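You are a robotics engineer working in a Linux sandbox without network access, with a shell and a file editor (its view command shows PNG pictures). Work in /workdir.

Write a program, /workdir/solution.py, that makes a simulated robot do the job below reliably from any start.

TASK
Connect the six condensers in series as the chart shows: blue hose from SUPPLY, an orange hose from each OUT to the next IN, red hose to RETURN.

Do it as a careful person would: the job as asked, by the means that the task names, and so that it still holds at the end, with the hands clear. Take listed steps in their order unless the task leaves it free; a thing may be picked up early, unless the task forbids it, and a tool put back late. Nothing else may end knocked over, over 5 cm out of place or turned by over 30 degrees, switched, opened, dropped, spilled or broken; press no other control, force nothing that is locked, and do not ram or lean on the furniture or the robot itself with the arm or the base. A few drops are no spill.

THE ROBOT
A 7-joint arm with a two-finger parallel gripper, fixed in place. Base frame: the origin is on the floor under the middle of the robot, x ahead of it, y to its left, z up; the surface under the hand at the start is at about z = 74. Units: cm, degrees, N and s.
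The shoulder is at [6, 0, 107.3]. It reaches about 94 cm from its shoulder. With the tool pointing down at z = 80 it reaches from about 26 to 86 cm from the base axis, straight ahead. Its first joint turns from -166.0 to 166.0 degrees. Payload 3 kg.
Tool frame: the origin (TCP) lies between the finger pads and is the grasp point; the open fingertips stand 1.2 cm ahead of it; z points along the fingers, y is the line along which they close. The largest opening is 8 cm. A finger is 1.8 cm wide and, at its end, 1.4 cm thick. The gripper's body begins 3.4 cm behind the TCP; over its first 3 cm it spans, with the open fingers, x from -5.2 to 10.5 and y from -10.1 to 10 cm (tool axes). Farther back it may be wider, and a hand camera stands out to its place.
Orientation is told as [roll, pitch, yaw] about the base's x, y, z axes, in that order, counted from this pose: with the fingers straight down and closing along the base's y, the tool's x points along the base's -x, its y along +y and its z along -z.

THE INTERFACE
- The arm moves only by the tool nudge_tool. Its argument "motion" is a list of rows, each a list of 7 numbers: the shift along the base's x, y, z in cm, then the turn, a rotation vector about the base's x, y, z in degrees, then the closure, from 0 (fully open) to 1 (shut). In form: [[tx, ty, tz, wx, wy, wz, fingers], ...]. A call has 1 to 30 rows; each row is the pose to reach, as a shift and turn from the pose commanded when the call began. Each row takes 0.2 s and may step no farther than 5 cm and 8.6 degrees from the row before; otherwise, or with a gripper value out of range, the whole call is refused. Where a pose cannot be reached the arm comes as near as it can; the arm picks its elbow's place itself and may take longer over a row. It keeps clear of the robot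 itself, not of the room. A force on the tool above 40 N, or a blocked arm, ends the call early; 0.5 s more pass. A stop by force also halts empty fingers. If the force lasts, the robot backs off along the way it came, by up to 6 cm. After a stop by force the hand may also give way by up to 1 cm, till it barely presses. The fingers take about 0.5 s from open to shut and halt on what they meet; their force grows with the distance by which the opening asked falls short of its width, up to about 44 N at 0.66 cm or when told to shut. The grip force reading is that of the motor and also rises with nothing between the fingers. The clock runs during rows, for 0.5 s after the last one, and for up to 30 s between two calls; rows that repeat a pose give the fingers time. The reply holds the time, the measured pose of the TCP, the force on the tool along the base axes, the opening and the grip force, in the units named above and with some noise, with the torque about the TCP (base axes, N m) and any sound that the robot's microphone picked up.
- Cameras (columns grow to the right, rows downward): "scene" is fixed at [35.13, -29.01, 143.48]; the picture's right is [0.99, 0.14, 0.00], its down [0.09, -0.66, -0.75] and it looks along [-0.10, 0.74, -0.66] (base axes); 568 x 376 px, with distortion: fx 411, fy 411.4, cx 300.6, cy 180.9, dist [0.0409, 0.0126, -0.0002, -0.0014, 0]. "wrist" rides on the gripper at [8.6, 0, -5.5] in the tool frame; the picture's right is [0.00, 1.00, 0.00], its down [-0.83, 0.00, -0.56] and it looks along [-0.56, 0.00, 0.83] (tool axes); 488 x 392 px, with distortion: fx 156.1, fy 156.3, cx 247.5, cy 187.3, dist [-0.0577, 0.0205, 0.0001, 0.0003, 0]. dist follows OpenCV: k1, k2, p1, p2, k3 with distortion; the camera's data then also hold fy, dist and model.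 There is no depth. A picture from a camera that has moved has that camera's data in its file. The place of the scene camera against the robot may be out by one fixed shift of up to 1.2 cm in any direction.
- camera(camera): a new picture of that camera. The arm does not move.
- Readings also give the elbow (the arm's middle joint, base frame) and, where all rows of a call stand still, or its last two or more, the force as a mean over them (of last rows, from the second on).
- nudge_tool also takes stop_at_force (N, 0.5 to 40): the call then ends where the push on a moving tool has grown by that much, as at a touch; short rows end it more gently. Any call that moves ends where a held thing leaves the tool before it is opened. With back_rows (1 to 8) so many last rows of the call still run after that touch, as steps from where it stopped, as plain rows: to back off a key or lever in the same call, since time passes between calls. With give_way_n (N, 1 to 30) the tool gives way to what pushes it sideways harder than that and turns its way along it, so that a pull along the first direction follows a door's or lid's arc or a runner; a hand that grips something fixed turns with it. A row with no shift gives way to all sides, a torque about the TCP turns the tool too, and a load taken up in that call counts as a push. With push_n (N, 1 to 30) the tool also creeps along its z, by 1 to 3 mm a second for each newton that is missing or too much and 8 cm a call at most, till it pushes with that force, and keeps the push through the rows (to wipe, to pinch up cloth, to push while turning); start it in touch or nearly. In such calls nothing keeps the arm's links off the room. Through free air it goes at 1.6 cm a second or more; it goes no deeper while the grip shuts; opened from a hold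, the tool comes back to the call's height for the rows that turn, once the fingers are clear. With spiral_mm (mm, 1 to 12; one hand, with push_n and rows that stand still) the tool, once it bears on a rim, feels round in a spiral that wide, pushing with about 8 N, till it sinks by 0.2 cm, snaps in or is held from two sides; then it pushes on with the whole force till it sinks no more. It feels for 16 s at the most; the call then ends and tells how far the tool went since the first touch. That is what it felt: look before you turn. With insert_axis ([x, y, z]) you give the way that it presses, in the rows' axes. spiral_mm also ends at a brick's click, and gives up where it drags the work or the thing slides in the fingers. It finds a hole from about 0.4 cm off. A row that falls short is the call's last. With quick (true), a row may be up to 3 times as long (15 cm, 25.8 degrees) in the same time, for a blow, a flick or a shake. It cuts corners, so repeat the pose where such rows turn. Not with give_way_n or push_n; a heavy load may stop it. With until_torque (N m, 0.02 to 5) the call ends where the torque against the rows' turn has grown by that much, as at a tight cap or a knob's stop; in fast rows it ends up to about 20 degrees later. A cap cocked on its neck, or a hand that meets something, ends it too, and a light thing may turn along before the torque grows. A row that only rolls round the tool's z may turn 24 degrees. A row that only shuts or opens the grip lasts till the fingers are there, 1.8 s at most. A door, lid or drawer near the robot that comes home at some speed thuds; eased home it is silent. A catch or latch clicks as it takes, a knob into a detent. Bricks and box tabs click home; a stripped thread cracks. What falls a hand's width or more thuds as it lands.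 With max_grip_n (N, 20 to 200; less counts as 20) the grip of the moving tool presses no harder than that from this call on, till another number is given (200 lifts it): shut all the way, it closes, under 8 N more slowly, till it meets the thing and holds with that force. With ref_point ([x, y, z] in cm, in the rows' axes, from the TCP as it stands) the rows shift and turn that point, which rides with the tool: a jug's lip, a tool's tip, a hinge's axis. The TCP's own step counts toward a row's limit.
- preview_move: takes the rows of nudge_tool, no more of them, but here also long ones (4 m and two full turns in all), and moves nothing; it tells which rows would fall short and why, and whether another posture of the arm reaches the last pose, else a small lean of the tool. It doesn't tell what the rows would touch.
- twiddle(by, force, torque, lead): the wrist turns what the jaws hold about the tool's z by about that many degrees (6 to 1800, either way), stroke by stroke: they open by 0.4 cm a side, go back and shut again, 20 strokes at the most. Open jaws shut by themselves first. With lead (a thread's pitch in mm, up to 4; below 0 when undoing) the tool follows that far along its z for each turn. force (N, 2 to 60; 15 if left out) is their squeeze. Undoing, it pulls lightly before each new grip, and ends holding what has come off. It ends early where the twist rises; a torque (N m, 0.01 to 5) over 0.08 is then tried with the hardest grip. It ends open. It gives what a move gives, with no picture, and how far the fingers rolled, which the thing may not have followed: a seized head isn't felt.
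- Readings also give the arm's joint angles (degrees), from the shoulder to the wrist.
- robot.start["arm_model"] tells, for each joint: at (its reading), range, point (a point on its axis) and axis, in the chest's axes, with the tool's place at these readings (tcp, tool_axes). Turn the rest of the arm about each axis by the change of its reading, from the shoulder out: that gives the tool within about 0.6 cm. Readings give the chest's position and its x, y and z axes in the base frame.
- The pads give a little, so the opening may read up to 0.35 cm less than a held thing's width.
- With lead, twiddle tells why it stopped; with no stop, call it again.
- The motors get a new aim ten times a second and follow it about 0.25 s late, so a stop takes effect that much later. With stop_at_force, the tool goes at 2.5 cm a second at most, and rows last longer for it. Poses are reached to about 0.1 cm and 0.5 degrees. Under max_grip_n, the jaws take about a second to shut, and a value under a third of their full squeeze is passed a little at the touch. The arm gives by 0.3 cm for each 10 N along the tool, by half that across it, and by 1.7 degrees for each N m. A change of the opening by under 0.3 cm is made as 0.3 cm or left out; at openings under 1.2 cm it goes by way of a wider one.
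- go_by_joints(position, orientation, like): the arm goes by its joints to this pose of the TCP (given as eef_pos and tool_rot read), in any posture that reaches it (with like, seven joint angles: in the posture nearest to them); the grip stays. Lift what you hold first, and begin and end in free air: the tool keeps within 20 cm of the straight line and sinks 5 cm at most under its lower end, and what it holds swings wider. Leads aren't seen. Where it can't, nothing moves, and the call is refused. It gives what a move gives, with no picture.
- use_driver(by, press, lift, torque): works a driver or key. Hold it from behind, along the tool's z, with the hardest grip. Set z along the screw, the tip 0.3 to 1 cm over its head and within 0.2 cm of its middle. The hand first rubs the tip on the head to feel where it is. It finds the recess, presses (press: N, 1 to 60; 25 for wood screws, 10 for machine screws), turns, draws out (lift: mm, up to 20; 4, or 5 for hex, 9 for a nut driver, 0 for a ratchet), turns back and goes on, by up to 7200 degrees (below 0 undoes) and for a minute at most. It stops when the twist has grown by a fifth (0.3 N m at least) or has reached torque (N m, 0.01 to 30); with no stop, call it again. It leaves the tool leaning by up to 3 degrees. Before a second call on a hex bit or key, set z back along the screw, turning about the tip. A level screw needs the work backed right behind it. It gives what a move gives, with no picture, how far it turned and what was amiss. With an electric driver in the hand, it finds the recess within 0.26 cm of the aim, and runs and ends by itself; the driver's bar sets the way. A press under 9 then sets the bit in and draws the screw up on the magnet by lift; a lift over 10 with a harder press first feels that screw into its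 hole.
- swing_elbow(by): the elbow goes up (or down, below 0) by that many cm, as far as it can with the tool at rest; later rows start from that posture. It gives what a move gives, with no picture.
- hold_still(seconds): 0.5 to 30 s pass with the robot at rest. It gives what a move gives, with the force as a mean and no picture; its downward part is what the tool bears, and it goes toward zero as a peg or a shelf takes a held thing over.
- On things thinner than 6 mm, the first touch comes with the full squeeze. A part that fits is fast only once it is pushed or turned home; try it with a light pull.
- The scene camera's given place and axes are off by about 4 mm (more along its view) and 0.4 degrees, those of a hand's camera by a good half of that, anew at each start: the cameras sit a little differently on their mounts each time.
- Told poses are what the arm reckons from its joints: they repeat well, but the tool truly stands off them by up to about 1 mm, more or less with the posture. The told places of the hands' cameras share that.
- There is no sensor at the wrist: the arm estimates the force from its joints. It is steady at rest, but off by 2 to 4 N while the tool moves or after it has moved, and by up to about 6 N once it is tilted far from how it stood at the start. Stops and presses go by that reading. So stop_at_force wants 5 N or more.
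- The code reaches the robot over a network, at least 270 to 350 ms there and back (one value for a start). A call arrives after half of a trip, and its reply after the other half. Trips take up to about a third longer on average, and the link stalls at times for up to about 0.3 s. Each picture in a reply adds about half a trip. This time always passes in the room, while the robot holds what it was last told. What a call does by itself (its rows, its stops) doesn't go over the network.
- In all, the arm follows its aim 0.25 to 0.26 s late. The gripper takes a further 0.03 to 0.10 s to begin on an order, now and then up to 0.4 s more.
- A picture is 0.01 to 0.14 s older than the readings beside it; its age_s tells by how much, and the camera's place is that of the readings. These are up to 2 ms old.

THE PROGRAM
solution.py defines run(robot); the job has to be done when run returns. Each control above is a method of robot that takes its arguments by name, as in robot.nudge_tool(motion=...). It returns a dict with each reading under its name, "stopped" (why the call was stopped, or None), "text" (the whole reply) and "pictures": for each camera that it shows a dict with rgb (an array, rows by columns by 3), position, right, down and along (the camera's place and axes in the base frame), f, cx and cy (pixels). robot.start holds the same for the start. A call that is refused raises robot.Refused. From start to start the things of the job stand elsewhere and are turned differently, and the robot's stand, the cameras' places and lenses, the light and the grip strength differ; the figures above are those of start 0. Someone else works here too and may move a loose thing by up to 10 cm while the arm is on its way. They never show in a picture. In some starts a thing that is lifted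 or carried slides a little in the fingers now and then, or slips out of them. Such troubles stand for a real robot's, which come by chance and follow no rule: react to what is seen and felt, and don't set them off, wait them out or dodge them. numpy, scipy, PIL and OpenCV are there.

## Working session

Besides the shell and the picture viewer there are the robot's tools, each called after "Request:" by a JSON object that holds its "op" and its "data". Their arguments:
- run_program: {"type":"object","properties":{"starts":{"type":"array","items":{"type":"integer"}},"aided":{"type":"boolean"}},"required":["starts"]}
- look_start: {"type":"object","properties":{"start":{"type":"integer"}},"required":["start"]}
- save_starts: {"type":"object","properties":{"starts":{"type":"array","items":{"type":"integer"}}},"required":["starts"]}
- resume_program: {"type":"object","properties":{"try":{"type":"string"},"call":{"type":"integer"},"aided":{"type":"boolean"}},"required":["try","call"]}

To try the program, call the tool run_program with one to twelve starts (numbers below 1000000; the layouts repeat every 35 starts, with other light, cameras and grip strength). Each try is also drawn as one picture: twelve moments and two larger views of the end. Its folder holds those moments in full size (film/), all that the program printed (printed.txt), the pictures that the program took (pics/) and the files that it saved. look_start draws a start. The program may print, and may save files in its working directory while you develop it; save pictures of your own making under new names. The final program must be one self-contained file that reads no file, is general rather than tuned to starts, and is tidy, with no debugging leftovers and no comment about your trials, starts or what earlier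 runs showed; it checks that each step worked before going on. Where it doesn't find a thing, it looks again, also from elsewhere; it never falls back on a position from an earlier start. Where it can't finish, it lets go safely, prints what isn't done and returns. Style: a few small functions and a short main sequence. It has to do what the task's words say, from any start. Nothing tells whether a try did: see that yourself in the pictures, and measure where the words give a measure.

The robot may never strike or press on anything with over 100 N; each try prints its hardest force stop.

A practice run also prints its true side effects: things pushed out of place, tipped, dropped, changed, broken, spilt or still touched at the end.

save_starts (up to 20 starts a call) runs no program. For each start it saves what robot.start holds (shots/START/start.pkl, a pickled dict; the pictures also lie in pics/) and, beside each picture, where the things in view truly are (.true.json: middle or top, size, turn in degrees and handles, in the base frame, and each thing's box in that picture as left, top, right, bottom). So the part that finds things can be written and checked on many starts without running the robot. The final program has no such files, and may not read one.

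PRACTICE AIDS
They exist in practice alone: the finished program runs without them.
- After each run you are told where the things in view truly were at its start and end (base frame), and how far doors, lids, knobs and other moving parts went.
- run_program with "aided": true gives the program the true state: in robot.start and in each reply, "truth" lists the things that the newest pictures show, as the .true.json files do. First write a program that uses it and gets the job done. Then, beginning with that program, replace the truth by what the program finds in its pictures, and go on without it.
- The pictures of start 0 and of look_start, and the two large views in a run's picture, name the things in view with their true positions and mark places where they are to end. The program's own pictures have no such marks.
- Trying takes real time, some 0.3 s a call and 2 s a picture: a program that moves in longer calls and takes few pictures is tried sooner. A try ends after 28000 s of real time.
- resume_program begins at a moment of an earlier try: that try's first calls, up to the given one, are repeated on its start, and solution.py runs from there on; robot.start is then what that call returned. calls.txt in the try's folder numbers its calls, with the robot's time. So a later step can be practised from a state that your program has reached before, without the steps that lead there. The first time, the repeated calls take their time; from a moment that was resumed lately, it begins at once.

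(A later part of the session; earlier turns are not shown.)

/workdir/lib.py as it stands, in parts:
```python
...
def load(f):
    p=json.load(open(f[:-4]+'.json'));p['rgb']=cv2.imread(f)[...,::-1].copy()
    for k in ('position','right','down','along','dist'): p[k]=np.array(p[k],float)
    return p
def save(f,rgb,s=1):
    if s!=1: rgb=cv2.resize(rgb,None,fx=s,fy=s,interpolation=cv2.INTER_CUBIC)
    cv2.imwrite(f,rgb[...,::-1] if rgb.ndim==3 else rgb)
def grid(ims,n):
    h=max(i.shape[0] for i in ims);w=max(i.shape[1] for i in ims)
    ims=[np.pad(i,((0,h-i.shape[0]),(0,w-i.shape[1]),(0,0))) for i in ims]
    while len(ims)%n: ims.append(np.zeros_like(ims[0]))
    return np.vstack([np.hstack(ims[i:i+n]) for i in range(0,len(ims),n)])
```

Request:
{"op": "run_program", "data": {"starts": [0,2,4,5,6,8,9,12,13,19,21,23], "aided": true}}

```text
start 0: the program ran to its end; ended at 92 s after 38 calls; force stops 0; side effects: none; picture: runs/011_start0/film.png
truly, at the start (base frame, cm): blue hose middle [23.0, 48.5, 74.4]; hose coupling middle [15.0, 46.8, 74.6], turned -29.0 degrees; hose coupling middle [18.8, 44.6, 74.6], turned -29.0 degrees; orange hose middle [10.7, 61.5, 74.4]; hose coupling middle [2.4, 63.6, 74.6], turned -52.0 degrees; hose coupling middle [5.2, 60.1, 74.6], turned -51.0 degrees; orange hose middle [15.9, 55.0, 75.7]; hose coupling middle [9.1, 53.0, 74.7], turned -38.0 degrees; hose coupling middle [12.4, 50.3, 74.7], turned -42.0 degrees; orange hose middle [34.9, 26.7, 74.4]; hose coupling middle [30.3, 19.1, 74.6], turned -18.0 degrees; hose coupling middle [32.2, 18.0, 74.6], turned -29.0 degrees; orange hose middle [29.6, 45.9, 78.6]; hose coupling middle [24.3, 41.1, 74.7], turned -33.0 degrees; hose coupling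 middle [28.1, 38.8, 74.6], turned -33.0 degrees; orange hose middle [48.7, 16.4, 74.4]
truly, at the end (base frame, cm): blue hose middle [23.0, 48.5, 74.4]; hose coupling middle [15.0, 46.8, 74.6], turned -29.0 degrees; hose coupling middle [18.8, 44.6, 74.6], turned -29.0 degrees; orange hose middle [10.7, 61.5, 74.4]; hose coupling middle [2.4, 63.6, 74.6], turned -52.0 degrees; hose coupling middle [5.2, 60.1, 74.6], turned -51.0 degrees; orange hose middle [15.9, 55.0, 75.7]; hose coupling middle [9.1, 53.0, 74.7], turned -38.0 degrees; hose coupling middle [12.4, 50.3, 74.7], turned -42.0 degrees; orange hose middle [29.6, 45.9, 78.6]; hose coupling middle [24.3, 41.1, 74.7], turned -33.0 degrees; hose coupling middle [28.1, 38.8, 74.6], turned -33.0 degrees; orange hose middle [48.7, 16.4, 74.4]; red hose middle [19.1, 30.0, 74.3]; hose coupling middle [19.6, 21.0, 74.1], turned 16.0 degrees; hose coupling middle [22.3, 21.6, 74.6], turned 8.0 degrees
manifold score 0.7656614
manifold score 1.0712892
[15.93608997 64.7828389  78.8       ] -43.5 [15.93608997 64.3828389  78.8       ] -43.5
calib [3, 4, 4, 3, 4, 8, 5] [16.247, 64.787, 78.888, -43.866, 0.037, 0.152, 0.123, -0.018, -0.071, 0.101] rms 0.128
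t 34.8 93.89462947845459
t 92.0 152.0524091720581

start 2: the program ran to its end; ended at 87 s after 38 calls; force stops 0; side effects: none; picture: runs/011_start2/film.png
truly, at the start (base frame, cm): blue hose middle [63.6, 31.2, 77.5]; hose coupling middle [57.0, 35.6, 74.7], turned -104.0 degrees; hose coupling middle [55.8, 31.5, 74.7], turned -106.0 degrees; orange hose middle [55.9, 49.8, 74.4]; hose coupling middle [47.2, 52.9, 74.6], turned -96.0 degrees; hose coupling middle [46.7, 48.6, 74.6], turned -96.0 degrees; orange hose middle [52.0, 35.9, 74.4]; hose coupling middle [44.0, 33.9, 74.6], turned -81.0 degrees; hose coupling middle [44.8, 29.6, 74.6], turned -80.0 degrees; orange hose middle [58.8, 7.5, 74.4]; hose coupling middle [49.9, 9.4, 74.6], turned -73.0 degrees; hose coupling middle [51.1, 5.2, 74.6], turned -73.0 degrees; orange hose middle [63.9, 26.9, 78.1]; hose coupling middle [56.5, 26.2, 74.6], turned -72.0 degrees; hose coupling middle [57.9, 22.0, 74.6], turned -72.0 degrees; orange hose middle [53.8, 0.1, 74.4]
truly, at the end (base frame, cm): orange hose middle [52.0, 35.9, 74.4]; hose coupling middle [44.0, 33.9, 74.6], turned -81.0 degrees; hose coupling middle [44.8, 29.6, 74.6], turned -80.0 degrees; orange hose middle [58.8, 7.5, 74.4]; hose coupling middle [49.9, 9.4, 74.6], turned -73.0 degrees; hose coupling middle [51.1, 5.2, 74.6], turned -73.0 degrees; orange hose middle [53.8, 0.1, 74.4]; hose coupling middle [44.6, 0.7, 74.6], turned -80.0 degrees; hose coupling middle [45.4, -3.6, 74.6], turned -80.0 degrees; red hose middle [53.2, 19.0, 74.4]; hose coupling middle [44.9, 23.1, 74.6], turned -101.0 degrees; hose coupling middle [44.1, 18.7, 74.6], turned -101.0 degrees; condenser bank middle [72.6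, 22.1, 81.1], turned -92.0 degrees; hose chart middle [92.3, 20.6, 93.8], turned -90.0 degrees
manifold score 0.68490934
manifold score 1.2028471
[68.22301137 46.19184433 78.8       ] -91.5 [69.42301137 45.79184433 78.8       ] -91.5
calib [2, 3, 2, 8, 9, 5] [69.65, 45.984, 78.836, -91.61, -0.019, -0.037, -0.203, 0.095, -0.128, -0.145] rms 0.116
t 34.0 96.81796646118164
t 86.6 145.93049907684326

start 4: the program ran to its end; ended at 85 s after 38 calls; force stops 0; side effects: none; picture: runs/011_start4/film.png
truly, at the start (base frame, cm): blue hose middle [58.3, 14.6, 74.4]; hose coupling middle [49.1, 15.5, 74.6], turned -81.0 degrees; hose coupling middle [49.8, 11.2, 74.6], turned -82.0 degrees; orange hose middle [69.4, 21.9, 76.7]; hose coupling middle [66.6, 30.2, 74.6], turned -127.0 degrees; hose coupling middle [64.1, 27.0, 74.7], turned -128.0 degrees; orange hose middle [59.2, 25.6, 74.4]; hose coupling middle [50.6, 29.9, 74.6], turned -89.0 degrees; hose coupling middle [50.7, 25.5, 74.6], turned -89.0 degrees; orange hose middle [68.6, -15.5, 74.7]; hose coupling middle [64.6, -10.3, 74.6], turned -106.0 degrees; hose coupling middle [63.4, -14.6, 74.6], turned -106.0 degrees; orange hose middle [68.5, 6.7, 76.4]; hose coupling middle [61.6, 8.3, 74.6], turned -84.0 degrees; hose coupling middle [62.0, 3.8, 74.7], turned -84.0 degrees; orange hose middle [64.1, -27.3, 74.4]
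truly, at the end (base frame, cm): blue hose middle [58.3, 14.6, 74.4]; hose coupling middle [49.1, 15.5, 74.6], turned -81.0 degrees; hose coupling middle [49.8, 11.2, 74.6], turned -82.0 degrees; orange hose middle [69.4, 21.9, 76.7]; hose coupling middle [66.6, 30.2, 74.6], turned -127.0 degrees; hose coupling middle [64.1, 27.0, 74.7], turned -128.0 degrees; orange hose middle [59.2, 25.6, 74.4]; hose coupling middle [50.6, 29.9, 74.6], turned -89.0 degrees; hose coupling middle [50.7, 25.5, 74.6], turned -89.0 degrees; orange hose middle [68.6, -15.5, 74.7]; hose coupling middle [64.6, -10.3, 74.6], turned -106.0 degrees; hose coupling middle [63.4, -14.6, 74.6], turned -106.0 degrees; orange hose middle [68.5, 6.7, 76.4]; hose coupling middle [61.6, 8.3, 74.6], turned -84.0 degrees; hose coupling middle [62.0, 3.8, 74.7], turned -84.0 degrees; orange hose middle [64.1, -27.3, 74.4]
manifold score 0.5933765
manifold score 1.1857257
[72.97698863 24.59184433 78.8       ] -88.5 [73.37698863 24.99184433 78.8       ] -88.5
calib [1, 4, 5, 3, 7, 10, 8] [73.98, 25.103, 78.814, -88.834, -0.056, 0.173, 0.107, 0.05, -0.284, 0.118] rms 0.164
t 32.5 85.0718674659729
t 84.5 136.31824135780334

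start 5: the program ran to its end; ended at 86 s after 38 calls; force stops 0; side effects: none; picture: runs/011_start5/film.png
truly, at the start (base frame, cm): blue hose middle [57.3, 31.3, 74.4]; hose coupling middle [48.9, 35.1, 74.6], turned -100.0 degrees; hose coupling middle [48.1, 30.8, 74.6], turned -100.0 degrees; orange hose middle [54.1, 53.0, 74.4]; hose coupling middle [45.0, 52.0, 74.6], turned -70.0 degrees; hose coupling middle [46.5, 47.8, 74.6], turned -70.0 degrees; orange hose middle [61.7, 43.1, 75.2]; hose coupling middle [56.0, 45.5, 74.6], turned -76.0 degrees; hose coupling middle [56.9, 41.3, 74.6], turned -77.0 degrees; orange hose middle [56.1, 7.3, 74.4]; hose coupling middle [47.0, 8.7, 74.6], turned -85.0 degrees; hose coupling middle [47.4, 4.3, 74.6], turned -85.0 degrees; orange hose middle [60.5, 12.0, 76.5]; hose coupling middle [53.3, 15.0, 74.7], turned -96.0 degrees; hose coupling middle [52.8, 10.6, 74.7], turned -95.0 degrees; orange hose middle [53.5, -2.7, 74.4]
truly, at the end (base frame, cm): hose coupling middle [48.9, 35.1, 74.6], turned -100.0 degrees; hose coupling middle [48.1, 30.8, 74.6], turned -100.0 degrees; orange hose middle [54.1, 53.0, 74.4]; hose coupling middle [45.0, 52.0, 74.6], turned -70.0 degrees; hose coupling middle [46.5, 47.8, 74.6], turned -70.0 degrees; orange hose middle [61.7, 43.1, 75.2]; hose coupling middle [56.0, 45.5, 74.6], turned -76.0 degrees; orange hose middle [56.1, 7.3, 74.4]; hose coupling middle [47.0, 8.7, 74.6], turned -85.0 degrees; hose coupling middle [47.4, 4.3, 74.6], turned -85.0 degrees; orange hose middle [60.5, 12.0, 76.5]; hose coupling middle [53.3, 15.0, 74.7], turned -96.0 degrees; hose coupling middle [52.8, 10.6, 74.7], turned -95.0 degrees; orange hose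 middle [53.5, -2.7, 74.4]; hose coupling middle [44.3, -2.6, 74.6], turned -77.0 degrees; hose coupling middle [45.2, -6.8, 74.6], turned -77.0 degrees
manifold score 0.419284
manifold score 1.0366888
[66.97698863 47.79184433 78.8       ] -88.5 [67.37698863 48.19184433 78.8       ] -88.5
calib [4, 6, 5, 3, 4, 10, 7] [67.159, 48.211, 78.865, -88.342, 0.082, 0.172, 0.573, -0.059, 0.048, 0.143] rms 0.094
t 31.3 93.71487188339233
t 86.0 149.90896010398865

start 6: the program ran to its end; ended at 90 s after 38 calls; force stops 0; side effects: none; picture: runs/011_start6/film.png
truly, at the start (base frame, cm): blue hose middle [25.3, 58.4, 74.4]; hose coupling middle [17.9, 53.0, 74.6], turned -42.0 degrees; hose coupling middle [20.1, 51.1, 74.6], turned -49.0 degrees; orange hose middle [14.7, 78.0, 74.4]; hose coupling middle [6.2, 74.4, 74.6], turned -53.0 degrees; hose coupling middle [8.8, 70.9, 74.6], turned -54.0 degrees; orange hose middle [29.9, 65.1, 76.8]; hose coupling middle [22.6, 61.1, 74.7], turned -51.0 degrees; hose coupling middle [25.3, 57.8, 74.7], turned -52.0 degrees; orange hose middle [47.0, 49.0, 77.3]; hose coupling middle [39.1, 46.1, 74.6], turned -50.0 degrees; hose coupling middle [41.9, 42.7, 74.7], turned -50.0 degrees; orange hose middle [30.7, 53.8, 74.6]; hose coupling middle [27.9, 45.2, 74.6], turned -5.0 degrees; hose coupling middle [30.8, 44.7, 74.6], turned -12.0 degrees; orange hose middle [53.1, 37.5, 74.4]
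truly, at the end (base frame, cm): blue hose middle [25.3, 58.4, 74.4]; hose coupling middle [17.9, 53.0, 74.6], turned -42.0 degrees; hose coupling middle [20.1, 51.1, 74.6], turned -49.0 degrees; orange hose middle [14.7, 78.0, 74.4]; hose coupling middle [6.2, 74.4, 74.6], turned -53.0 degrees; hose coupling middle [8.8, 70.9, 74.6], turned -54.0 degrees; orange hose middle [29.9, 65.1, 76.8]; hose coupling middle [22.6, 61.1, 74.7], turned -51.0 degrees; hose coupling middle [25.3, 57.8, 74.7], turned -52.0 degrees; orange hose middle [47.0, 49.0, 77.3]; hose coupling middle [39.1, 46.1, 74.6], turned -50.0 degrees; hose coupling middle [41.9, 42.7, 74.7], turned -50.0 degrees; orange hose middle [30.7, 53.8, 74.6]; hose coupling middle [27.9, 45.2, 74.6], turned -5.0 degrees; hose coupling middle [30.8, 44.7, 74.6], turned -12.0 degrees; orange hose middle [53.1, 37.5, 74.4]
manifold score 0.39504927
manifold score 1.0283548
[27.2171611  79.66391003 78.8       ] -46.5 [26.0171611  79.66391003 78.8       ] -46.5
calib [3, 3, 4, 2, 5, 6, 7] [25.539, 79.283, 78.999, -45.723, 0.106, 0.138, 0.287, -0.107, 0.066, -0.206] rms 0.191
t 32.6 92.56571865081787
t 89.8 147.50917029380798

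start 8: the program ran to its end; ended at 93 s after 38 calls; force stops 0; side effects: none; picture: runs/011_start8/film.png
truly, at the start (base frame, cm): blue hose middle [68.5, 23.7, 74.4]; hose coupling middle [59.5, 25.5, 74.6], turned -87.0 degrees; hose coupling middle [59.7, 21.1, 74.6], turned -87.0 degrees; orange hose middle [64.4, 37.1, 74.4]; hose coupling middle [57.6, 42.0, 74.6], turned -127.0 degrees; hose coupling middle [54.9, 38.5, 74.6], turned -127.0 degrees; orange hose middle [72.7, 31.1, 75.8]; hose coupling middle [69.3, 33.5, 74.6], turned -102.0 degrees; hose coupling middle [68.3, 29.3, 74.6], turned -102.0 degrees; orange hose middle [71.8, -2.7, 74.4]; hose coupling middle [65.7, 1.0, 74.6], turned -102.0 degrees; hose coupling middle [64.8, -3.2, 74.6], turned -103.0 degrees; orange hose middle [71.1, 13.3, 76.5]; hose coupling middle [62.8, 16.5, 74.6], turned -94.0 degrees; hose coupling middle [62.5, 12.1, 74.6], turned -94.0 degrees; orange hose middle [72.2, -14.4, 74.7]
truly, at the end (base frame, cm): blue hose middle [68.5, 23.7, 74.4]; hose coupling middle [59.5, 25.5, 74.6], turned -87.0 degrees; hose coupling middle [59.7, 21.1, 74.6], turned -87.0 degrees; orange hose middle [64.4, 37.1, 74.4]; hose coupling middle [57.6, 42.0, 74.6], turned -127.0 degrees; hose coupling middle [54.9, 38.5, 74.6], turned -127.0 degrees; orange hose middle [72.7, 31.1, 75.8]; hose coupling middle [69.3, 33.5, 74.6], turned -102.0 degrees; hose coupling middle [68.3, 29.3, 74.6], turned -102.0 degrees; orange hose middle [71.8, -2.7, 74.4]; hose coupling middle [65.7, 1.0, 74.6], turned -102.0 degrees; hose coupling middle [64.8, -3.2, 74.6], turned -103.0 degrees; orange hose middle [71.1, 13.3, 76.5]; hose coupling middle [62.8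, 16.5, 74.6], turned -94.0 degrees; hose coupling middle [62.5, 12.1, 74.6], turned -94.0 degrees; orange hose middle [72.2, -14.4, 74.7]
manifold score 0.95712703
manifold score 1.1873173
[79.42301137 35.39184433 78.8       ] -91.5 [79.42301137 35.39184433 78.8       ] -91.5
calib [3, 4, 4, 3, 7, 10, 8] [79.45, 35.374, 78.906, -90.651, 0.184, -0.071, -0.211, 0.289, 0.079, -0.21] rms 0.137
t 36.3 95.46058344841003
t 92.4 145.76076126098633

start 9: the program ran to its end; ended at 90 s after 38 calls; force stops 0; side effects: none; picture: runs/011_start9/film.png
truly, at the start (base frame, cm): blue hose middle [32.1, 56.4, 74.4]; hose coupling middle [23.8, 52.4, 74.6], turned -50.0 degrees; hose coupling middle [26.6, 49.0, 74.6], turned -50.0 degrees; orange hose middle [18.6, 69.0, 74.4]; hose coupling middle [10.2, 65.2, 74.6], turned -52.0 degrees; hose coupling middle [12.9, 61.7, 74.6], turned -52.0 degrees; orange hose middle [29.9, 64.5, 74.4]; hose coupling middle [27.3, 65.4, 74.7], turned -82.0 degrees; hose coupling middle [27.9, 61.0, 74.6], turned -81.0 degrees; orange hose middle [52.0, 39.4, 74.4]; hose coupling middle [43.9, 35.6, 74.6], turned -53.0 degrees; hose coupling middle [46.5, 32.1, 74.6], turned -53.0 degrees; orange hose middle [41.2, 56.8, 78.0]; hose coupling middle [38.0, 50.6, 74.7], turned -19.0 degrees; hose coupling middle [42.0, 49.1, 74.6], turned -21.0 degrees; orange hose middle [62.2, 32.1, 74.4]
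truly, at the end (base frame, cm): blue hose middle [32.1, 56.4, 74.4]; hose coupling middle [23.8, 52.4, 74.6], turned -50.0 degrees; hose coupling middle [26.6, 49.0, 74.6], turned -50.0 degrees; orange hose middle [18.6, 69.0, 74.4]; hose coupling middle [10.2, 65.2, 74.6], turned -52.0 degrees; hose coupling middle [12.9, 61.7, 74.6], turned -52.0 degrees; orange hose middle [29.9, 64.5, 74.4]; hose coupling middle [27.3, 65.4, 74.7], turned -82.0 degrees; hose coupling middle [27.9, 61.0, 74.6], turned -81.0 degrees; orange hose middle [52.0, 39.4, 74.4]; hose coupling middle [43.9, 35.6, 74.6], turned -53.0 degrees; hose coupling middle [46.5, 32.1, 74.6], turned -53.0 degrees; orange hose middle [41.2, 56.8, 78.0]; hose coupling middle [38.0, 50.6, 74.7], turned -19.0 degrees; hose coupling middle [42.0, 49.1, 74.6], turned -21.0 degrees; orange hose middle [62.2, 32.1, 74.4]
manifold score 0.29574582
manifold score 1.1413087
[30.73608997 73.5828389  78.8       ] -43.5 [30.31315315 72.32530843 78.8       ] -42.0
calib [3, 4, 5, 3, 8, 9, 6] [30.717, 72.751, 78.929, -42.586, -0.061, 0.011, -0.167, 0.147, -0.093, -0.247] rms 0.153
t 32.5 93.14375901222229
t 89.8 146.38615584373474

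start 12: the program ran to its end; ended at 90 s after 38 calls; force stops 0; side effects: none; picture: runs/011_start12/film.png
truly, at the start (base frame, cm): blue hose middle [48.7, 39.9, 74.6]; hose coupling middle [44.0, 34.6, 74.6], turned -23.0 degrees; hose coupling middle [47.8, 32.8, 74.6], turned -25.0 degrees; orange hose middle [36.3, 45.0, 74.4]; hose coupling middle [27.0, 44.9, 74.6], turned -75.0 degrees; hose coupling middle [28.2, 40.5, 74.6], turned -75.0 degrees; orange hose middle [42.7, 45.3, 76.6]; hose coupling middle [34.2, 43.4, 74.6], turned -59.0 degrees; hose coupling middle [36.6, 39.5, 74.6], turned -59.0 degrees; orange hose middle [67.2, 18.9, 74.4]; hose coupling middle [59.5, 17.6, 74.6], turned -65.0 degrees; hose coupling middle [61.2, 13.7, 74.6], turned -66.0 degrees; orange hose middle [52.1, 31.6, 74.4]; hose coupling middle [43.7, 27.2, 74.6], turned -32.0 degrees; hose coupling middle [47.4, 24.9, 74.6], turned -32.0 degrees; orange hose middle [73.8, 11.5, 74.7]
truly, at the end (base frame, cm): blue hose middle [48.7, 39.9, 74.6]; hose coupling middle [47.8, 32.8, 74.6], turned -25.0 degrees; orange hose middle [42.7, 45.3, 76.6]; orange hose middle [67.2, 18.9, 74.4]; hose coupling middle [59.5, 17.6, 74.6], turned -65.0 degrees; hose coupling middle [61.2, 13.7, 74.6], turned -66.0 degrees; orange hose middle [52.1, 31.6, 74.4]; hose coupling middle [43.7, 27.2, 74.6], turned -32.0 degrees; hose coupling middle [47.4, 24.9, 74.6], turned -32.0 degrees; orange hose middle [73.8, 11.5, 74.7]; hose coupling middle [70.1, 11.4, 74.6], turned -68.0 degrees; hose coupling middle [71.8, 7.4, 74.6], turned -68.0 degrees; red hose middle [57.4, 18.8, 74.4]; hose coupling middle [50.3, 15.9, 74.6], turned -77.0 degrees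; hose coupling middle [51.2, 11.6, 74.6], turned -77.0 degrees; condenser bank middle [65.8, 37.3, 81.1], turned -46.0 degrees
manifold score 0.770792
manifold score 1.1485399
[46.4171611  51.66391003 78.8       ] -46.5 [46.4171611  52.06391003 78.8       ] -46.5
calib [3, 6, 5, 3, 6, 11, 7] [46.538, 51.909, 78.925, -46.297, -0.106, 0.267, 0.336, 0.162, 0.122, -0.154] rms 0.099
t 33.6 88.83860683441162
t 89.9 144.25322365760803

start 13: the program ran to its end; ended at 91 s after 38 calls; force stops 0; side effects: none; picture: runs/011_start13/film.png
truly, at the start (base frame, cm): blue hose middle [30.7, 57.8, 74.4]; hose coupling middle [24.1, 56.2, 74.6], turned -38.0 degrees; hose coupling middle [27.3, 53.5, 74.6], turned -39.0 degrees; orange hose middle [16.2, 65.6, 74.4]; hose coupling middle [7.6, 62.1, 74.6], turned -54.0 degrees; hose coupling middle [10.2, 58.6, 74.6], turned -54.0 degrees; orange hose middle [21.8, 55.4, 74.4]; hose coupling middle [17.5, 48.9, 74.6], turned -43.0 degrees; hose coupling middle [20.7, 45.9, 74.6], turned -42.0 degrees; orange hose middle [51.5, 32.0, 74.4]; hose coupling middle [42.3, 31.3, 74.6], turned -71.0 degrees; hose coupling middle [43.7, 27.1, 74.6], turned -72.0 degrees; orange hose middle [36.6, 51.9, 75.5]; hose coupling middle [33.9, 50.0, 74.8], turned -23.0 degrees; hose coupling middle [37.8, 48.4, 74.6], turned -21.0 degrees; orange hose middle [59.0, 33.8, 77.6]
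truly, at the end (base frame, cm): blue hose middle [30.7, 57.8, 74.4]; hose coupling middle [24.1, 56.2, 74.6], turned -38.0 degrees; hose coupling middle [27.3, 53.5, 74.6], turned -39.0 degrees; orange hose middle [16.2, 65.6, 74.4]; hose coupling middle [7.6, 62.1, 74.6], turned -54.0 degrees; hose coupling middle [10.2, 58.6, 74.6], turned -54.0 degrees; orange hose middle [21.8, 55.4, 74.4]; hose coupling middle [17.5, 48.9, 74.6], turned -43.0 degrees; hose coupling middle [20.7, 45.9, 74.6], turned -42.0 degrees; orange hose middle [51.5, 32.0, 74.4]; hose coupling middle [42.3, 31.3, 74.6], turned -71.0 degrees; hose coupling middle [43.7, 27.1, 74.6], turned -72.0 degrees; orange hose middle [36.6, 51.9, 75.5]; hose coupling middle [33.9, 50.0, 74.8], turned -23.0 degrees; hose coupling middle [37.8, 48.4, 74.6], turned -21.0 degrees; orange hose middle [59.0, 33.8, 77.6]
manifold score 0.94957566
manifold score 1.2151904
[25.13608997 71.5828389  78.8       ] -43.5 [24.73608997 71.1828389  78.8       ] -43.5
calib [3, 5, 5, 3, 8, 11, 8] [25.199, 71.506, 78.876, -43.853, 0.01, 0.025, -0.167, -0.082, -0.036, -0.062] rms 0.088
t 33.8 87.83119511604309
t 91.1 143.85852932929993

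start 19: the program ran to its end; ended at 93 s after 38 calls; force stops 0; side effects: none; picture: runs/011_start19/film.png
truly, at the start (base frame, cm): blue hose middle [19.3, 57.0, 74.7]; hose coupling middle [10.4, 57.4, 74.6], turned -77.0 degrees; hose coupling middle [10.6, 53.9, 74.7], turned -82.0 degrees; orange hose middle [9.5, 78.0, 74.4]; hose coupling middle [0.4, 79.9, 74.6], turned -61.0 degrees; hose coupling middle [2.5, 76.1, 74.6], turned -61.0 degrees; orange hose middle [15.9, 70.7, 76.3]; hose coupling middle [8.7, 66.1, 74.7], turned -47.0 degrees; hose coupling middle [11.8, 62.8, 74.7], turned -47.0 degrees; orange hose middle [44.2, 42.8, 76.4]; hose coupling middle [35.5, 41.4, 74.6], turned -66.0 degrees; hose coupling middle [37.3, 37.4, 74.6], turned -66.0 degrees; orange hose middle [18.3, 61.1, 75.3]; hose coupling middle [19.1, 51.9, 74.8], turned 21.0 degrees; hose coupling middle [24.1, 53.7, 74.7], turned 24.0 degrees; orange hose middle [53.1, 35.0, 74.4]
truly, at the end (base frame, cm): blue hose middle [19.3, 57.0, 74.7]; hose coupling middle [10.4, 57.4, 74.6], turned -77.0 degrees; hose coupling middle [10.6, 53.9, 74.7], turned -82.0 degrees; orange hose middle [9.5, 78.0, 74.4]; hose coupling middle [0.4, 79.9, 74.6], turned -61.0 degrees; hose coupling middle [2.5, 76.1, 74.6], turned -61.0 degrees; orange hose middle [15.9, 70.7, 76.3]; hose coupling middle [8.7, 66.1, 74.7], turned -47.0 degrees; hose coupling middle [11.8, 62.8, 74.7], turned -47.0 degrees; orange hose middle [44.2, 42.8, 76.4]; hose coupling middle [35.5, 41.4, 74.6], turned -66.0 degrees; hose coupling middle [37.3, 37.4, 74.6], turned -66.0 degrees; orange hose middle [18.3, 61.1, 75.3]; hose coupling middle [19.1, 51.9, 74.8],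 turned 21.0 degrees; hose coupling middle [24.1, 53.7, 74.7], turned 24.0 degrees; orange hose middle [53.1, 35.0, 74.4]
manifold score 0.4458405
manifold score 0.8047147
[15.13608997 79.9828389  78.8       ] -43.5 [17.57085861 81.62914139 78.8       ] -45.0
calib [3, 4, 5, 3, 4, 11, 7] [16.959, 81.365, 78.959, -44.879, -0.009, -0.006, 0.677, 0.028, -0.218, 0.011] rms 0.143
t 34.8 99.74550271034241
t 92.9 152.8677134513855

start 21: the program ran to its end; ended at 89 s after 38 calls; force stops 0; side effects: none; picture: runs/011_start21/film.png
truly, at the start (base frame, cm): blue hose middle [33.2, 56.6, 77.8]; hose coupling middle [26.7, 52.4, 74.6], turned -44.0 degrees; hose coupling middle [29.8, 49.3, 74.6], turned -44.0 degrees; orange hose middle [9.1, 68.2, 74.4]; hose coupling middle [0.2, 66.6, 74.6], turned -68.0 degrees; hose coupling middle [1.1, 64.3, 74.6], turned -77.0 degrees; orange hose middle [17.7, 57.6, 74.8]; hose coupling middle [9.7, 54.1, 74.8], turned 103.0 degrees; hose coupling middle [10.6, 52.5, 74.7], turned 136.0 degrees; orange hose middle [51.6, 39.6, 77.8]; hose coupling middle [43.6, 39.3, 74.6], turned -64.0 degrees; hose coupling middle [45.5, 35.4, 74.7], turned -65.0 degrees; orange hose middle [29.3, 48.7, 74.4]; hose coupling middle [21.9, 43.2, 74.6], turned -40.0 degrees; hose coupling middle [25.3, 40.4, 74.6], turned -40.0 degrees; orange hose middle [58.6, 34.4, 74.7]
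truly, at the end (base frame, cm): hose coupling middle [29.8, 49.3, 74.6], turned -44.0 degrees; orange hose middle [51.6, 39.6, 77.8]; hose coupling middle [43.6, 39.3, 74.6], turned -64.0 degrees; hose coupling middle [45.5, 35.4, 74.7], turned -65.0 degrees; orange hose middle [29.3, 48.7, 74.4]; orange hose middle [58.6, 34.4, 74.7]; hose coupling middle [50.0, 30.5, 74.7], turned -41.0 degrees; hose coupling middle [53.3, 27.7, 74.7], turned -40.0 degrees; red hose middle [37.3, 38.6, 74.4]; hose coupling middle [30.1, 32.9, 74.6], turned -38.0 degrees; hose coupling middle [33.5, 30.2, 74.6], turned -38.0 degrees; condenser bank middle [42.4, 60.3, 81.1], turned -44.0 degrees; hose chart middle [58.4, 72.4, 93.8], turned -44.0 degrees
manifold score 0.6788524
manifold score 1.068565
[22.33608997 73.1828389  78.8       ] -43.5 [22.33608997 73.9828389  78.8       ] -43.5
calib [3, 3, 5, 1, 6, 9, 6] [22.551, 74.072, 78.915, -43.494, -0.055, 0.212, 0.089, 0.104, -0.133, 0.26] rms 0.124
t 31.8 85.96198177337646
t 88.3 140.57670259475708

start 23: the program ran to its end; ended at 89 s after 38 calls; force stops 0; side effects: none; picture: runs/011_start23/film.png
truly, at the start (base frame, cm): blue hose middle [20.9, 57.0, 75.5]; hose coupling middle [12.5, 61.0, 74.7], turned -101.0 degrees; hose coupling middle [12.0, 54.6, 74.7], turned -91.0 degrees; orange hose middle [10.2, 71.6, 74.4]; hose coupling middle [1.0, 71.2, 74.6], turned -74.0 degrees; hose coupling middle [2.2, 67.0, 74.6], turned -74.0 degrees; orange hose middle [14.6, 55.0, 75.1]; hose coupling middle [6.0, 57.8, 74.6], turned -98.0 degrees; hose coupling middle [7.1, 58.8, 75.3], turned -131.0 degrees; orange hose middle [39.7, 36.9, 74.4]; hose coupling middle [32.5, 31.1, 74.6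], turned -38.0 degrees; hose coupling middle [36.0, 28.4, 74.6], turned -38.0 degrees; orange hose middle [16.0, 54.0, 76.0]; hose coupling middle [9.7, 47.1, 74.7], turned -17.0 degrees; hose coupling middle [14.8, 44.7, 74.8], turned -26.0 degrees; orange hose middle [57.6, 32.6, 74.4]
truly, at the end (base frame, cm): blue hose middle [20.9, 57.0, 75.5]; hose coupling middle [12.5, 61.0, 74.7], turned -101.0 degrees; hose coupling middle [12.0, 54.6, 74.7], turned -91.0 degrees; orange hose middle [10.2, 71.6, 74.4]; hose coupling middle [1.0, 71.2, 74.6], turned -74.0 degrees; hose coupling middle [2.2, 67.0, 74.6], turned -74.0 degrees; orange hose middle [14.6, 55.0, 75.1]; hose coupling middle [6.0, 57.8, 74.6], turned -98.0 degrees; hose coupling middle [7.1, 58.8, 75.3], turned -131.0 degrees; orange hose middle [39.7, 36.9, 74.4]; hose coupling middle [32.5, 31.1, 74.6], turned -38.0 degrees; hose coupling middle [36.0, 28.4, 74.6], turned -38.0 degrees; orange hose middle [16.0, 54.0, 76.0]; hose coupling middle [9.7, 47.1, 74.7], turned -17.0 degrees; hose coupling middle [14.8, 44.7, 74.8], turned -26.0 degrees; orange hose middle [57.6, 32.6, 74.4]
manifold score 0.3335201
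manifold score 1.2848749
[21.6171611  78.06391003 78.8       ] -46.5 [20.37085861 78.02914139 78.8       ] -45.0
calib [4, 5, 5, 2, 8, 11, 8] [20.503, 78.077, 78.877, -45.018, 0.164, -0.127, -0.171, 0.074, 0.036, -0.003] rms 0.112
t 32.3 91.36921834945679
t 88.4 143.41496634483337
```

```bash
cd /workdir; ls runs/011_start0; grep -v pic runs/011_start0/trace.txt | cut -c1-170; for d in runs/011_*; do echo $d $(awk '/err/{for(i=1;i<=NF;i++) if($i=="err"&&($(i+1)>0.25||$(i+2)>1.2)) printf "%s/%s ",$(i+1),$(i+2)}' $d/trace.txt); done; python3 -c "
import pickle,glob
seen={}
for f in glob.glob('runs/011_*/log.pkl'):
    for e in pickle.load(open(f,'rb')):
        T=e['truth']
        if isinstance(T,dict): T=T['things']
        for t in T:
            if t['name'] not in seen: seen[t['name']]=t; print(f,t)
"
```

```text
calls.txt
film
film.png
log.pkl
pics
printed.txt
solution.py
trace.txt
t 13.3 at [-1.48, -15.47, 27.63] z [0.0, 0.0, -1.0] err 0.00 0.0 F [-0.1, 0.0, -0.0] gap 8.0 q [90.0, 0.0, 2.0, 119.0, 0.0, 60.0, 92.0]  
t 15.5 at [4.02, -15.97, 22.02] z [-0.0, -0.0, -1.0] err 0.04 0.2 F [-1.9, -0.7, -0.1] gap 8.0 q [87.0, -3.0, 1.0, 132.0, 0.0, 51.0, 41.0]  
t 17.4 at [2.01, -13.05, 12.96] z [0.0, -0.26, -0.96] err 0.07 0.4 F [-1.0, 0.5, -1.1] gap 8.0 q [84.0, 16.0, 1.0, 119.0, 11.0, 57.0, 32.0]  
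t 19.9 at [17.01, -13.01, 13.03] z [-0.0, -0.25, -0.97] err 0.03 0.3 F [-0.5, 0.1, -0.3] gap 8.0 q [75.0, 5.0, -4.0, 135.0, 8.0, 54.0, 19.0]  
t 22.4 at [31.96, -12.94, 12.98] z [0.0, -0.26, -0.97] err 0.08 0.1 F [-0.2, 0.1, -1.5] gap 8.0 q [64.0, -1.0, -11.0, 142.0, 2.0, 53.0, 6.0]  
t 25.2 at [47.03, -13.05, 13.01] z [-0.0, -0.26, -0.97] err 0.06 0.0 F [-0.2, -0.1, -0.5] gap 8.0 q [54.0, 0.0, -20.0, 141.0, -4.0, 53.0, -10.0]  
t 27.7 at [39.98, -2.96, 10.99] z [-0.04, 0.08, -1.0] err 0.05 0.2 F [-2.2, -0.7, 0.7] gap 8.0 q [63.0, 9.0, -19.0, 138.0, 11.0, 29.0, -36.0]  
t 31.1 at [23.98, -2.96, 11.98] z [0.0, 0.71, -0.71] err 0.05 0.1 F [-2.8, -1.4, 0.4] gap 8.0 q [84.0, 17.0, -12.0, 151.0, 30.0, -33.0, -4.0]  
t 34.8 at [7.98, -3.13, 10.98] z [0.04, 0.08, -1.0] err 0.13 0.4 F [-1.4, -0.6, -0.7] gap 8.0 q [131.0, 32.0, -55.0, 120.0, 33.0, 42.0, 34.0]  
t 48.8 at [0.04, -15.01, 10.08] z [-0.0, -0.62, -0.79] err 0.09 0.2 F [2.1, 1.0, -0.7] gap 1.32 q [113.0, 36.0, -36.0, 102.0, 38.0, 87.0, 15.0]  
t 50.8 at [0.06, -7.91, 14.02] z [0.0, 0.0, -1.0] err 0.11 0.1 F [-1.7, -0.1, -1.2] gap 1.32 q [131.0, 26.0, -48.0, 116.0, 25.0, 49.0, 22.0]  
t 56.2 at [-0.03, -1.01, 11.95] z [-0.0, 0.79, -0.62] err 0.06 0.4 F [-4.3, 0.0, -0.2] gap 1.32 q [28.0, 43.0, 63.0, 121.0, -118.0, 58.0, 118.0]  
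t 58.0 at [-0.04, -1.02, 8.04] z [-0.0, 0.79, -0.62] err 0.06 0.1 F [-2.9, -0.6, 1.2] gap 1.32 q [27.0, 52.0, 64.0, 121.0, -125.0, 63.0, 119.0]  
t 59.5 at [0.06, -4.03, 13.91] z [-0.0, 0.78, -0.62] err 0.11 0.1 F [-3.5, -1.1, -0.3] gap 1.32 q [21.0, 45.0, 72.0, 126.0, -117.0, 64.0, 117.0]  
t 62.9 at [15.96, -14.97, 10.06] z [0.0, -0.61, -0.79] err 0.08 0.4 F [1.1, 0.2, -1.5] gap 1.32 q [-2.0, 67.0, 80.0, 119.0, -40.0, 89.0, 60.0]  
t 65.0 at [15.96, -8.01, 14.01] z [0.0, -0.0, -1.0] err 0.04 0.2 F [-1.9, -1.0, 0.2] gap 1.32 q [-11.0, 57.0, 89.0, 130.0, -64.0, 69.0, 68.0]  
t 67.4 at [16.03, -0.97, 11.93] z [0.0, 0.79, -0.62] err 0.08 0.2 F [-4.0, -0.3, 0.5] gap 1.32 q [-8.0, 50.0, 78.0, 138.0, -132.0, 56.0, 112.0]  
t 68.7 at [15.99, -1.0, 8.01] z [0.0, 0.79, -0.62] err 0.02 0.2 F [-3.1, -1.4, -1.5] gap 1.32 q [-6.0, 61.0, 74.0, 138.0, -140.0, 63.0, 110.0]  
t 70.1 at [15.98, -4.07, 14.03] z [0.0, 0.79, -0.61] err 0.08 0.4 F [-4.1, 0.1, -0.5] gap 1.32 q [-14.0, 56.0, 86.0, 145.0, -131.0, 63.0, 108.0]  
t 73.5 at [32.1, -15.01, 10.04] z [-0.01, -0.62, -0.79] err 0.11 0.3 F [1.7, 1.5, -1.4] gap 1.32 q [-25.0, 66.0, 83.0, 126.0, -45.0, 96.0, 48.0]  
t 75.5 at [31.9, -7.92, 14.04] z [0.0, -0.01, -1.0] err 0.13 0.3 F [-2.1, -0.7, -0.9] gap 1.32 q [-36.0, 63.0, 94.0, 138.0, -69.0, 73.0, 53.0]  
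t 78.1 at [31.99, -0.97, 11.92] z [0.0, 0.79, -0.61] err 0.09 0.7 F [-3.5, 0.4, 0.5] gap 1.32 q [-39.0, 68.0, 81.0, 146.0, -144.0, 52.0, 91.0]  
t 79.3 at [31.98, -1.05, 7.99] z [0.0, 0.79, -0.61] err 0.06 0.0 F [-3.9, -0.6, 0.8] gap 1.32 q [-36.0, 71.0, 75.0, 145.0, -151.0, 52.0, 94.0]  
t 80.8 at [32.06, -4.05, 13.99] z [0.0, 0.79, -0.61] err 0.08 0.2 F [-3.3, -0.6, -0.5] gap 1.32 q [-45.0, 66.0, 86.0, 152.0, -141.0, 52.0, 91.0]  
t 84.2 at [47.59, -14.95, 10.14] z [-0.01, -0.62, -0.79] err 0.15 0.6 F [-0.3, 0.9, -1.1] gap 1.32 q [-39.0, 56.0, 80.0, 124.0, -46.0, 98.0, 27.0]  
t 86.2 at [47.52, -7.98, 13.91] z [0.01, -0.0, -1.0] err 0.12 0.5 F [-1.8, -1.0, 0.1] gap 1.32 q [-55.0, 58.0, 92.0, 137.0, -66.0, 69.0, 32.0]  
t 88.8 at [47.68, -1.04, 11.93] z [0.0, 0.79, -0.61] err 0.11 0.3 F [-4.0, 0.1, 0.2] gap 1.32 q [-59.0, 76.0, 78.0, 141.0, -141.0, 36.0, 67.0]  
t 90.5 at [47.61, -0.98, 8.0] z [0.0, 0.79, -0.61] err 0.02 0.1 F [-3.6, -0.1, 0.0] gap 1.32 q [-57.0, 80.0, 73.0, 139.0, -148.0, 36.0, 68.0]  
t 92.0 at [47.57, -4.02, 13.97] z [0.0, 0.79, -0.61] err 0.04 0.1 F [-3.8, -0.5, 0.6] gap 1.32 q [-65.0, 74.0, 81.0, 147.0, -138.0, 35.0, 66.0]  
runs/011_start0
runs/011_start12 2.62/0.1 4.02/0.0
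runs/011_start13
runs/011_start19 0.85/3.4
runs/011_start2 0.88/0.1
runs/011_start21 3.66/0.1 3.17/0.0
runs/011_start23
runs/011_start4 0.27/0.2
runs/011_start5 1.83/0.2
runs/011_start6
runs/011_start8 0.29/0.3
runs/011_start9
runs/011_start8/log.pkl {'name': 'blue hose', 'centre': [68.5, 23.7, 74.4], 'corners': [[61.4, 25.6, 74.6], [61.6, 21.2, 74.6], [74.5, 22.1, 74.3], [74.3, 25.1, 74.3]], 'top_z': 74.6}
runs/011_start8/log.pkl {'name': 'hose coupling', 'centre': [59.5, 25.5, 74.6], 'size': [1.3, 1.3, 4.0], 'yaw': -87.0, 'tilt': 90, 'foot_top_z': [74.0, 75.3]}
runs/011_start8/log.pkl {'name': 'orange hose', 'centre': [64.4, 37.1, 74.4], 'corners': [[56.4, 37.4, 74.6], [70.1, 34.9, 74.3], [70.7, 37.8, 74.3], [59.1, 40.9, 74.6]], 'top_z': 74.6}
```

```bash
cd /workdir && for s in 12 21 5 19 2; do echo == $s; grep -v pic runs/011_start$s/trace.txt | awk '{for(i=1;i<=NF;i++) if($i=="err"&&($(i+1)>0.5)) {print p; print}; p=$0}' | cut -c1-190; done; python3 -c "
from lib import *
ims=[]
for s in (4,6,9,19,21,23):
    fs=sorted(glob.glob(f'runs/011_start{s}/pics/*wrist.png'))
    ims+=[load(fs[i])['rgb'][:320] for i in (1,2,4,8)]
save('v/a.png',grid(ims,4))
"
```

```text
== 12
t 51.1 at [-0.03, -1.02, 12.0] z [0.01, 0.79, -0.62] err 0.04 0.4 F [1.0, 1.4, 0.5] gap 1.3 q [64.0, 31.0, -7.0, 130.0, 17.0, -32.0, -3.0]  
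t 52.8 at [-0.02, -0.86, 10.62] z [0.0, 0.79, -0.62] err 2.62 0.1 F [1.4, 2.4, 0.0] gap 1.3 q [80.0, 36.0, -28.0, 130.0, 0.0, -32.0, 20.0]  
t 63.0 at [15.94, -1.0, 12.02] z [-0.0, 0.78, -0.62] err 0.06 0.3 F [0.7, 3.1, -0.2] gap 1.3 q [17.0, 32.0, 22.0, 132.0, 0.0, -32.0, -14.0]  
t 64.1 at [15.94, -1.0, 12.02] z [-0.0, 0.78, -0.62] err 4.02 0.0 F [0.6, 3.0, -0.2] gap 1.3 q [17.0, 32.0, 22.0, 132.0, 0.0, -32.0, -14.0]  
== 21
t 73.6 at [32.05, -1.06, 11.99] z [-0.0, 0.79, -0.62] err 0.08 0.2 F [-0.5, 0.9, -1.3] gap 1.3 q [73.0, 31.0, -20.0, 132.0, 1.0, -33.0, 13.0]  
t 74.6 at [32.06, -1.06, 11.66] z [0.0, 0.79, -0.62] err 3.66 0.1 F [-2.7, 0.2, 0.4] gap 1.3 q [73.0, 32.0, -20.0, 132.0, 1.0, -33.0, 13.0]  
t 84.8 at [47.64, -1.01, 11.94] z [-0.0, 0.79, -0.62] err 0.08 0.3 F [-0.3, 0.8, -0.1] gap 1.3 q [9.0, 34.0, 32.0, 131.0, 4.0, -32.0, -24.0]  
t 87.1 at [47.65, -0.92, 11.17] z [-0.0, 0.79, -0.62] err 3.17 0.0 F [-0.8, 0.9, -1.3] gap 1.3 q [9.0, 36.0, 31.0, 131.0, 4.0, -33.0, -24.0]  
== 5
t 70.6 at [32.07, -0.94, 11.92] z [-0.0, 0.79, -0.62] err 0.12 0.3 F [0.7, 1.9, 0.7] gap 1.28 q [38.0, 31.0, -17.0, 133.0, 21.0, -33.0, 2.0]  
t 71.9 at [31.97, -0.97, 9.83] z [0.0, 0.79, -0.62] err 1.83 0.2 F [-1.7, 0.9, 1.8] gap 1.28 q [56.0, 40.0, -40.0, 133.0, 0.0, -33.0, 32.0]  
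== 19
t 34.8 at [8.03, -2.97, 11.01] z [0.04, 0.08, -1.0] err 0.05 0.4 F [-0.3, -0.7, -0.6] gap 8.0 q [95.0, 44.0, -18.0, 82.0, 10.0, 54.0, 55.0]  
t 46.1 at [0.52, -14.32, 10.03] z [-0.01, -0.57, -0.82] err 0.85 3.4 F [-1.3, -0.9, 0.2] gap 1.32 q [82.0, 72.0, 1.0, 28.0, 21.0, 107.0, 40.0]  
== 2
t 70.9 at [32.04, -0.98, 12.03] z [0.0, 0.79, -0.62] err 0.06 0.3 F [0.0, -0.9, -0.1] gap 1.27 q [35.0, 31.0, -15.0, 132.0, 27.0, -32.0, -2.0]  
t 72.4 at [31.94, -1.0, 8.87] z [0.0, 0.79, -0.62] err 0.88 0.1 F [0.7, 0.8, 0.2] gap 1.27 q [54.0, 42.0, -40.0, 132.0, 2.0, -33.0, 33.0]  
```

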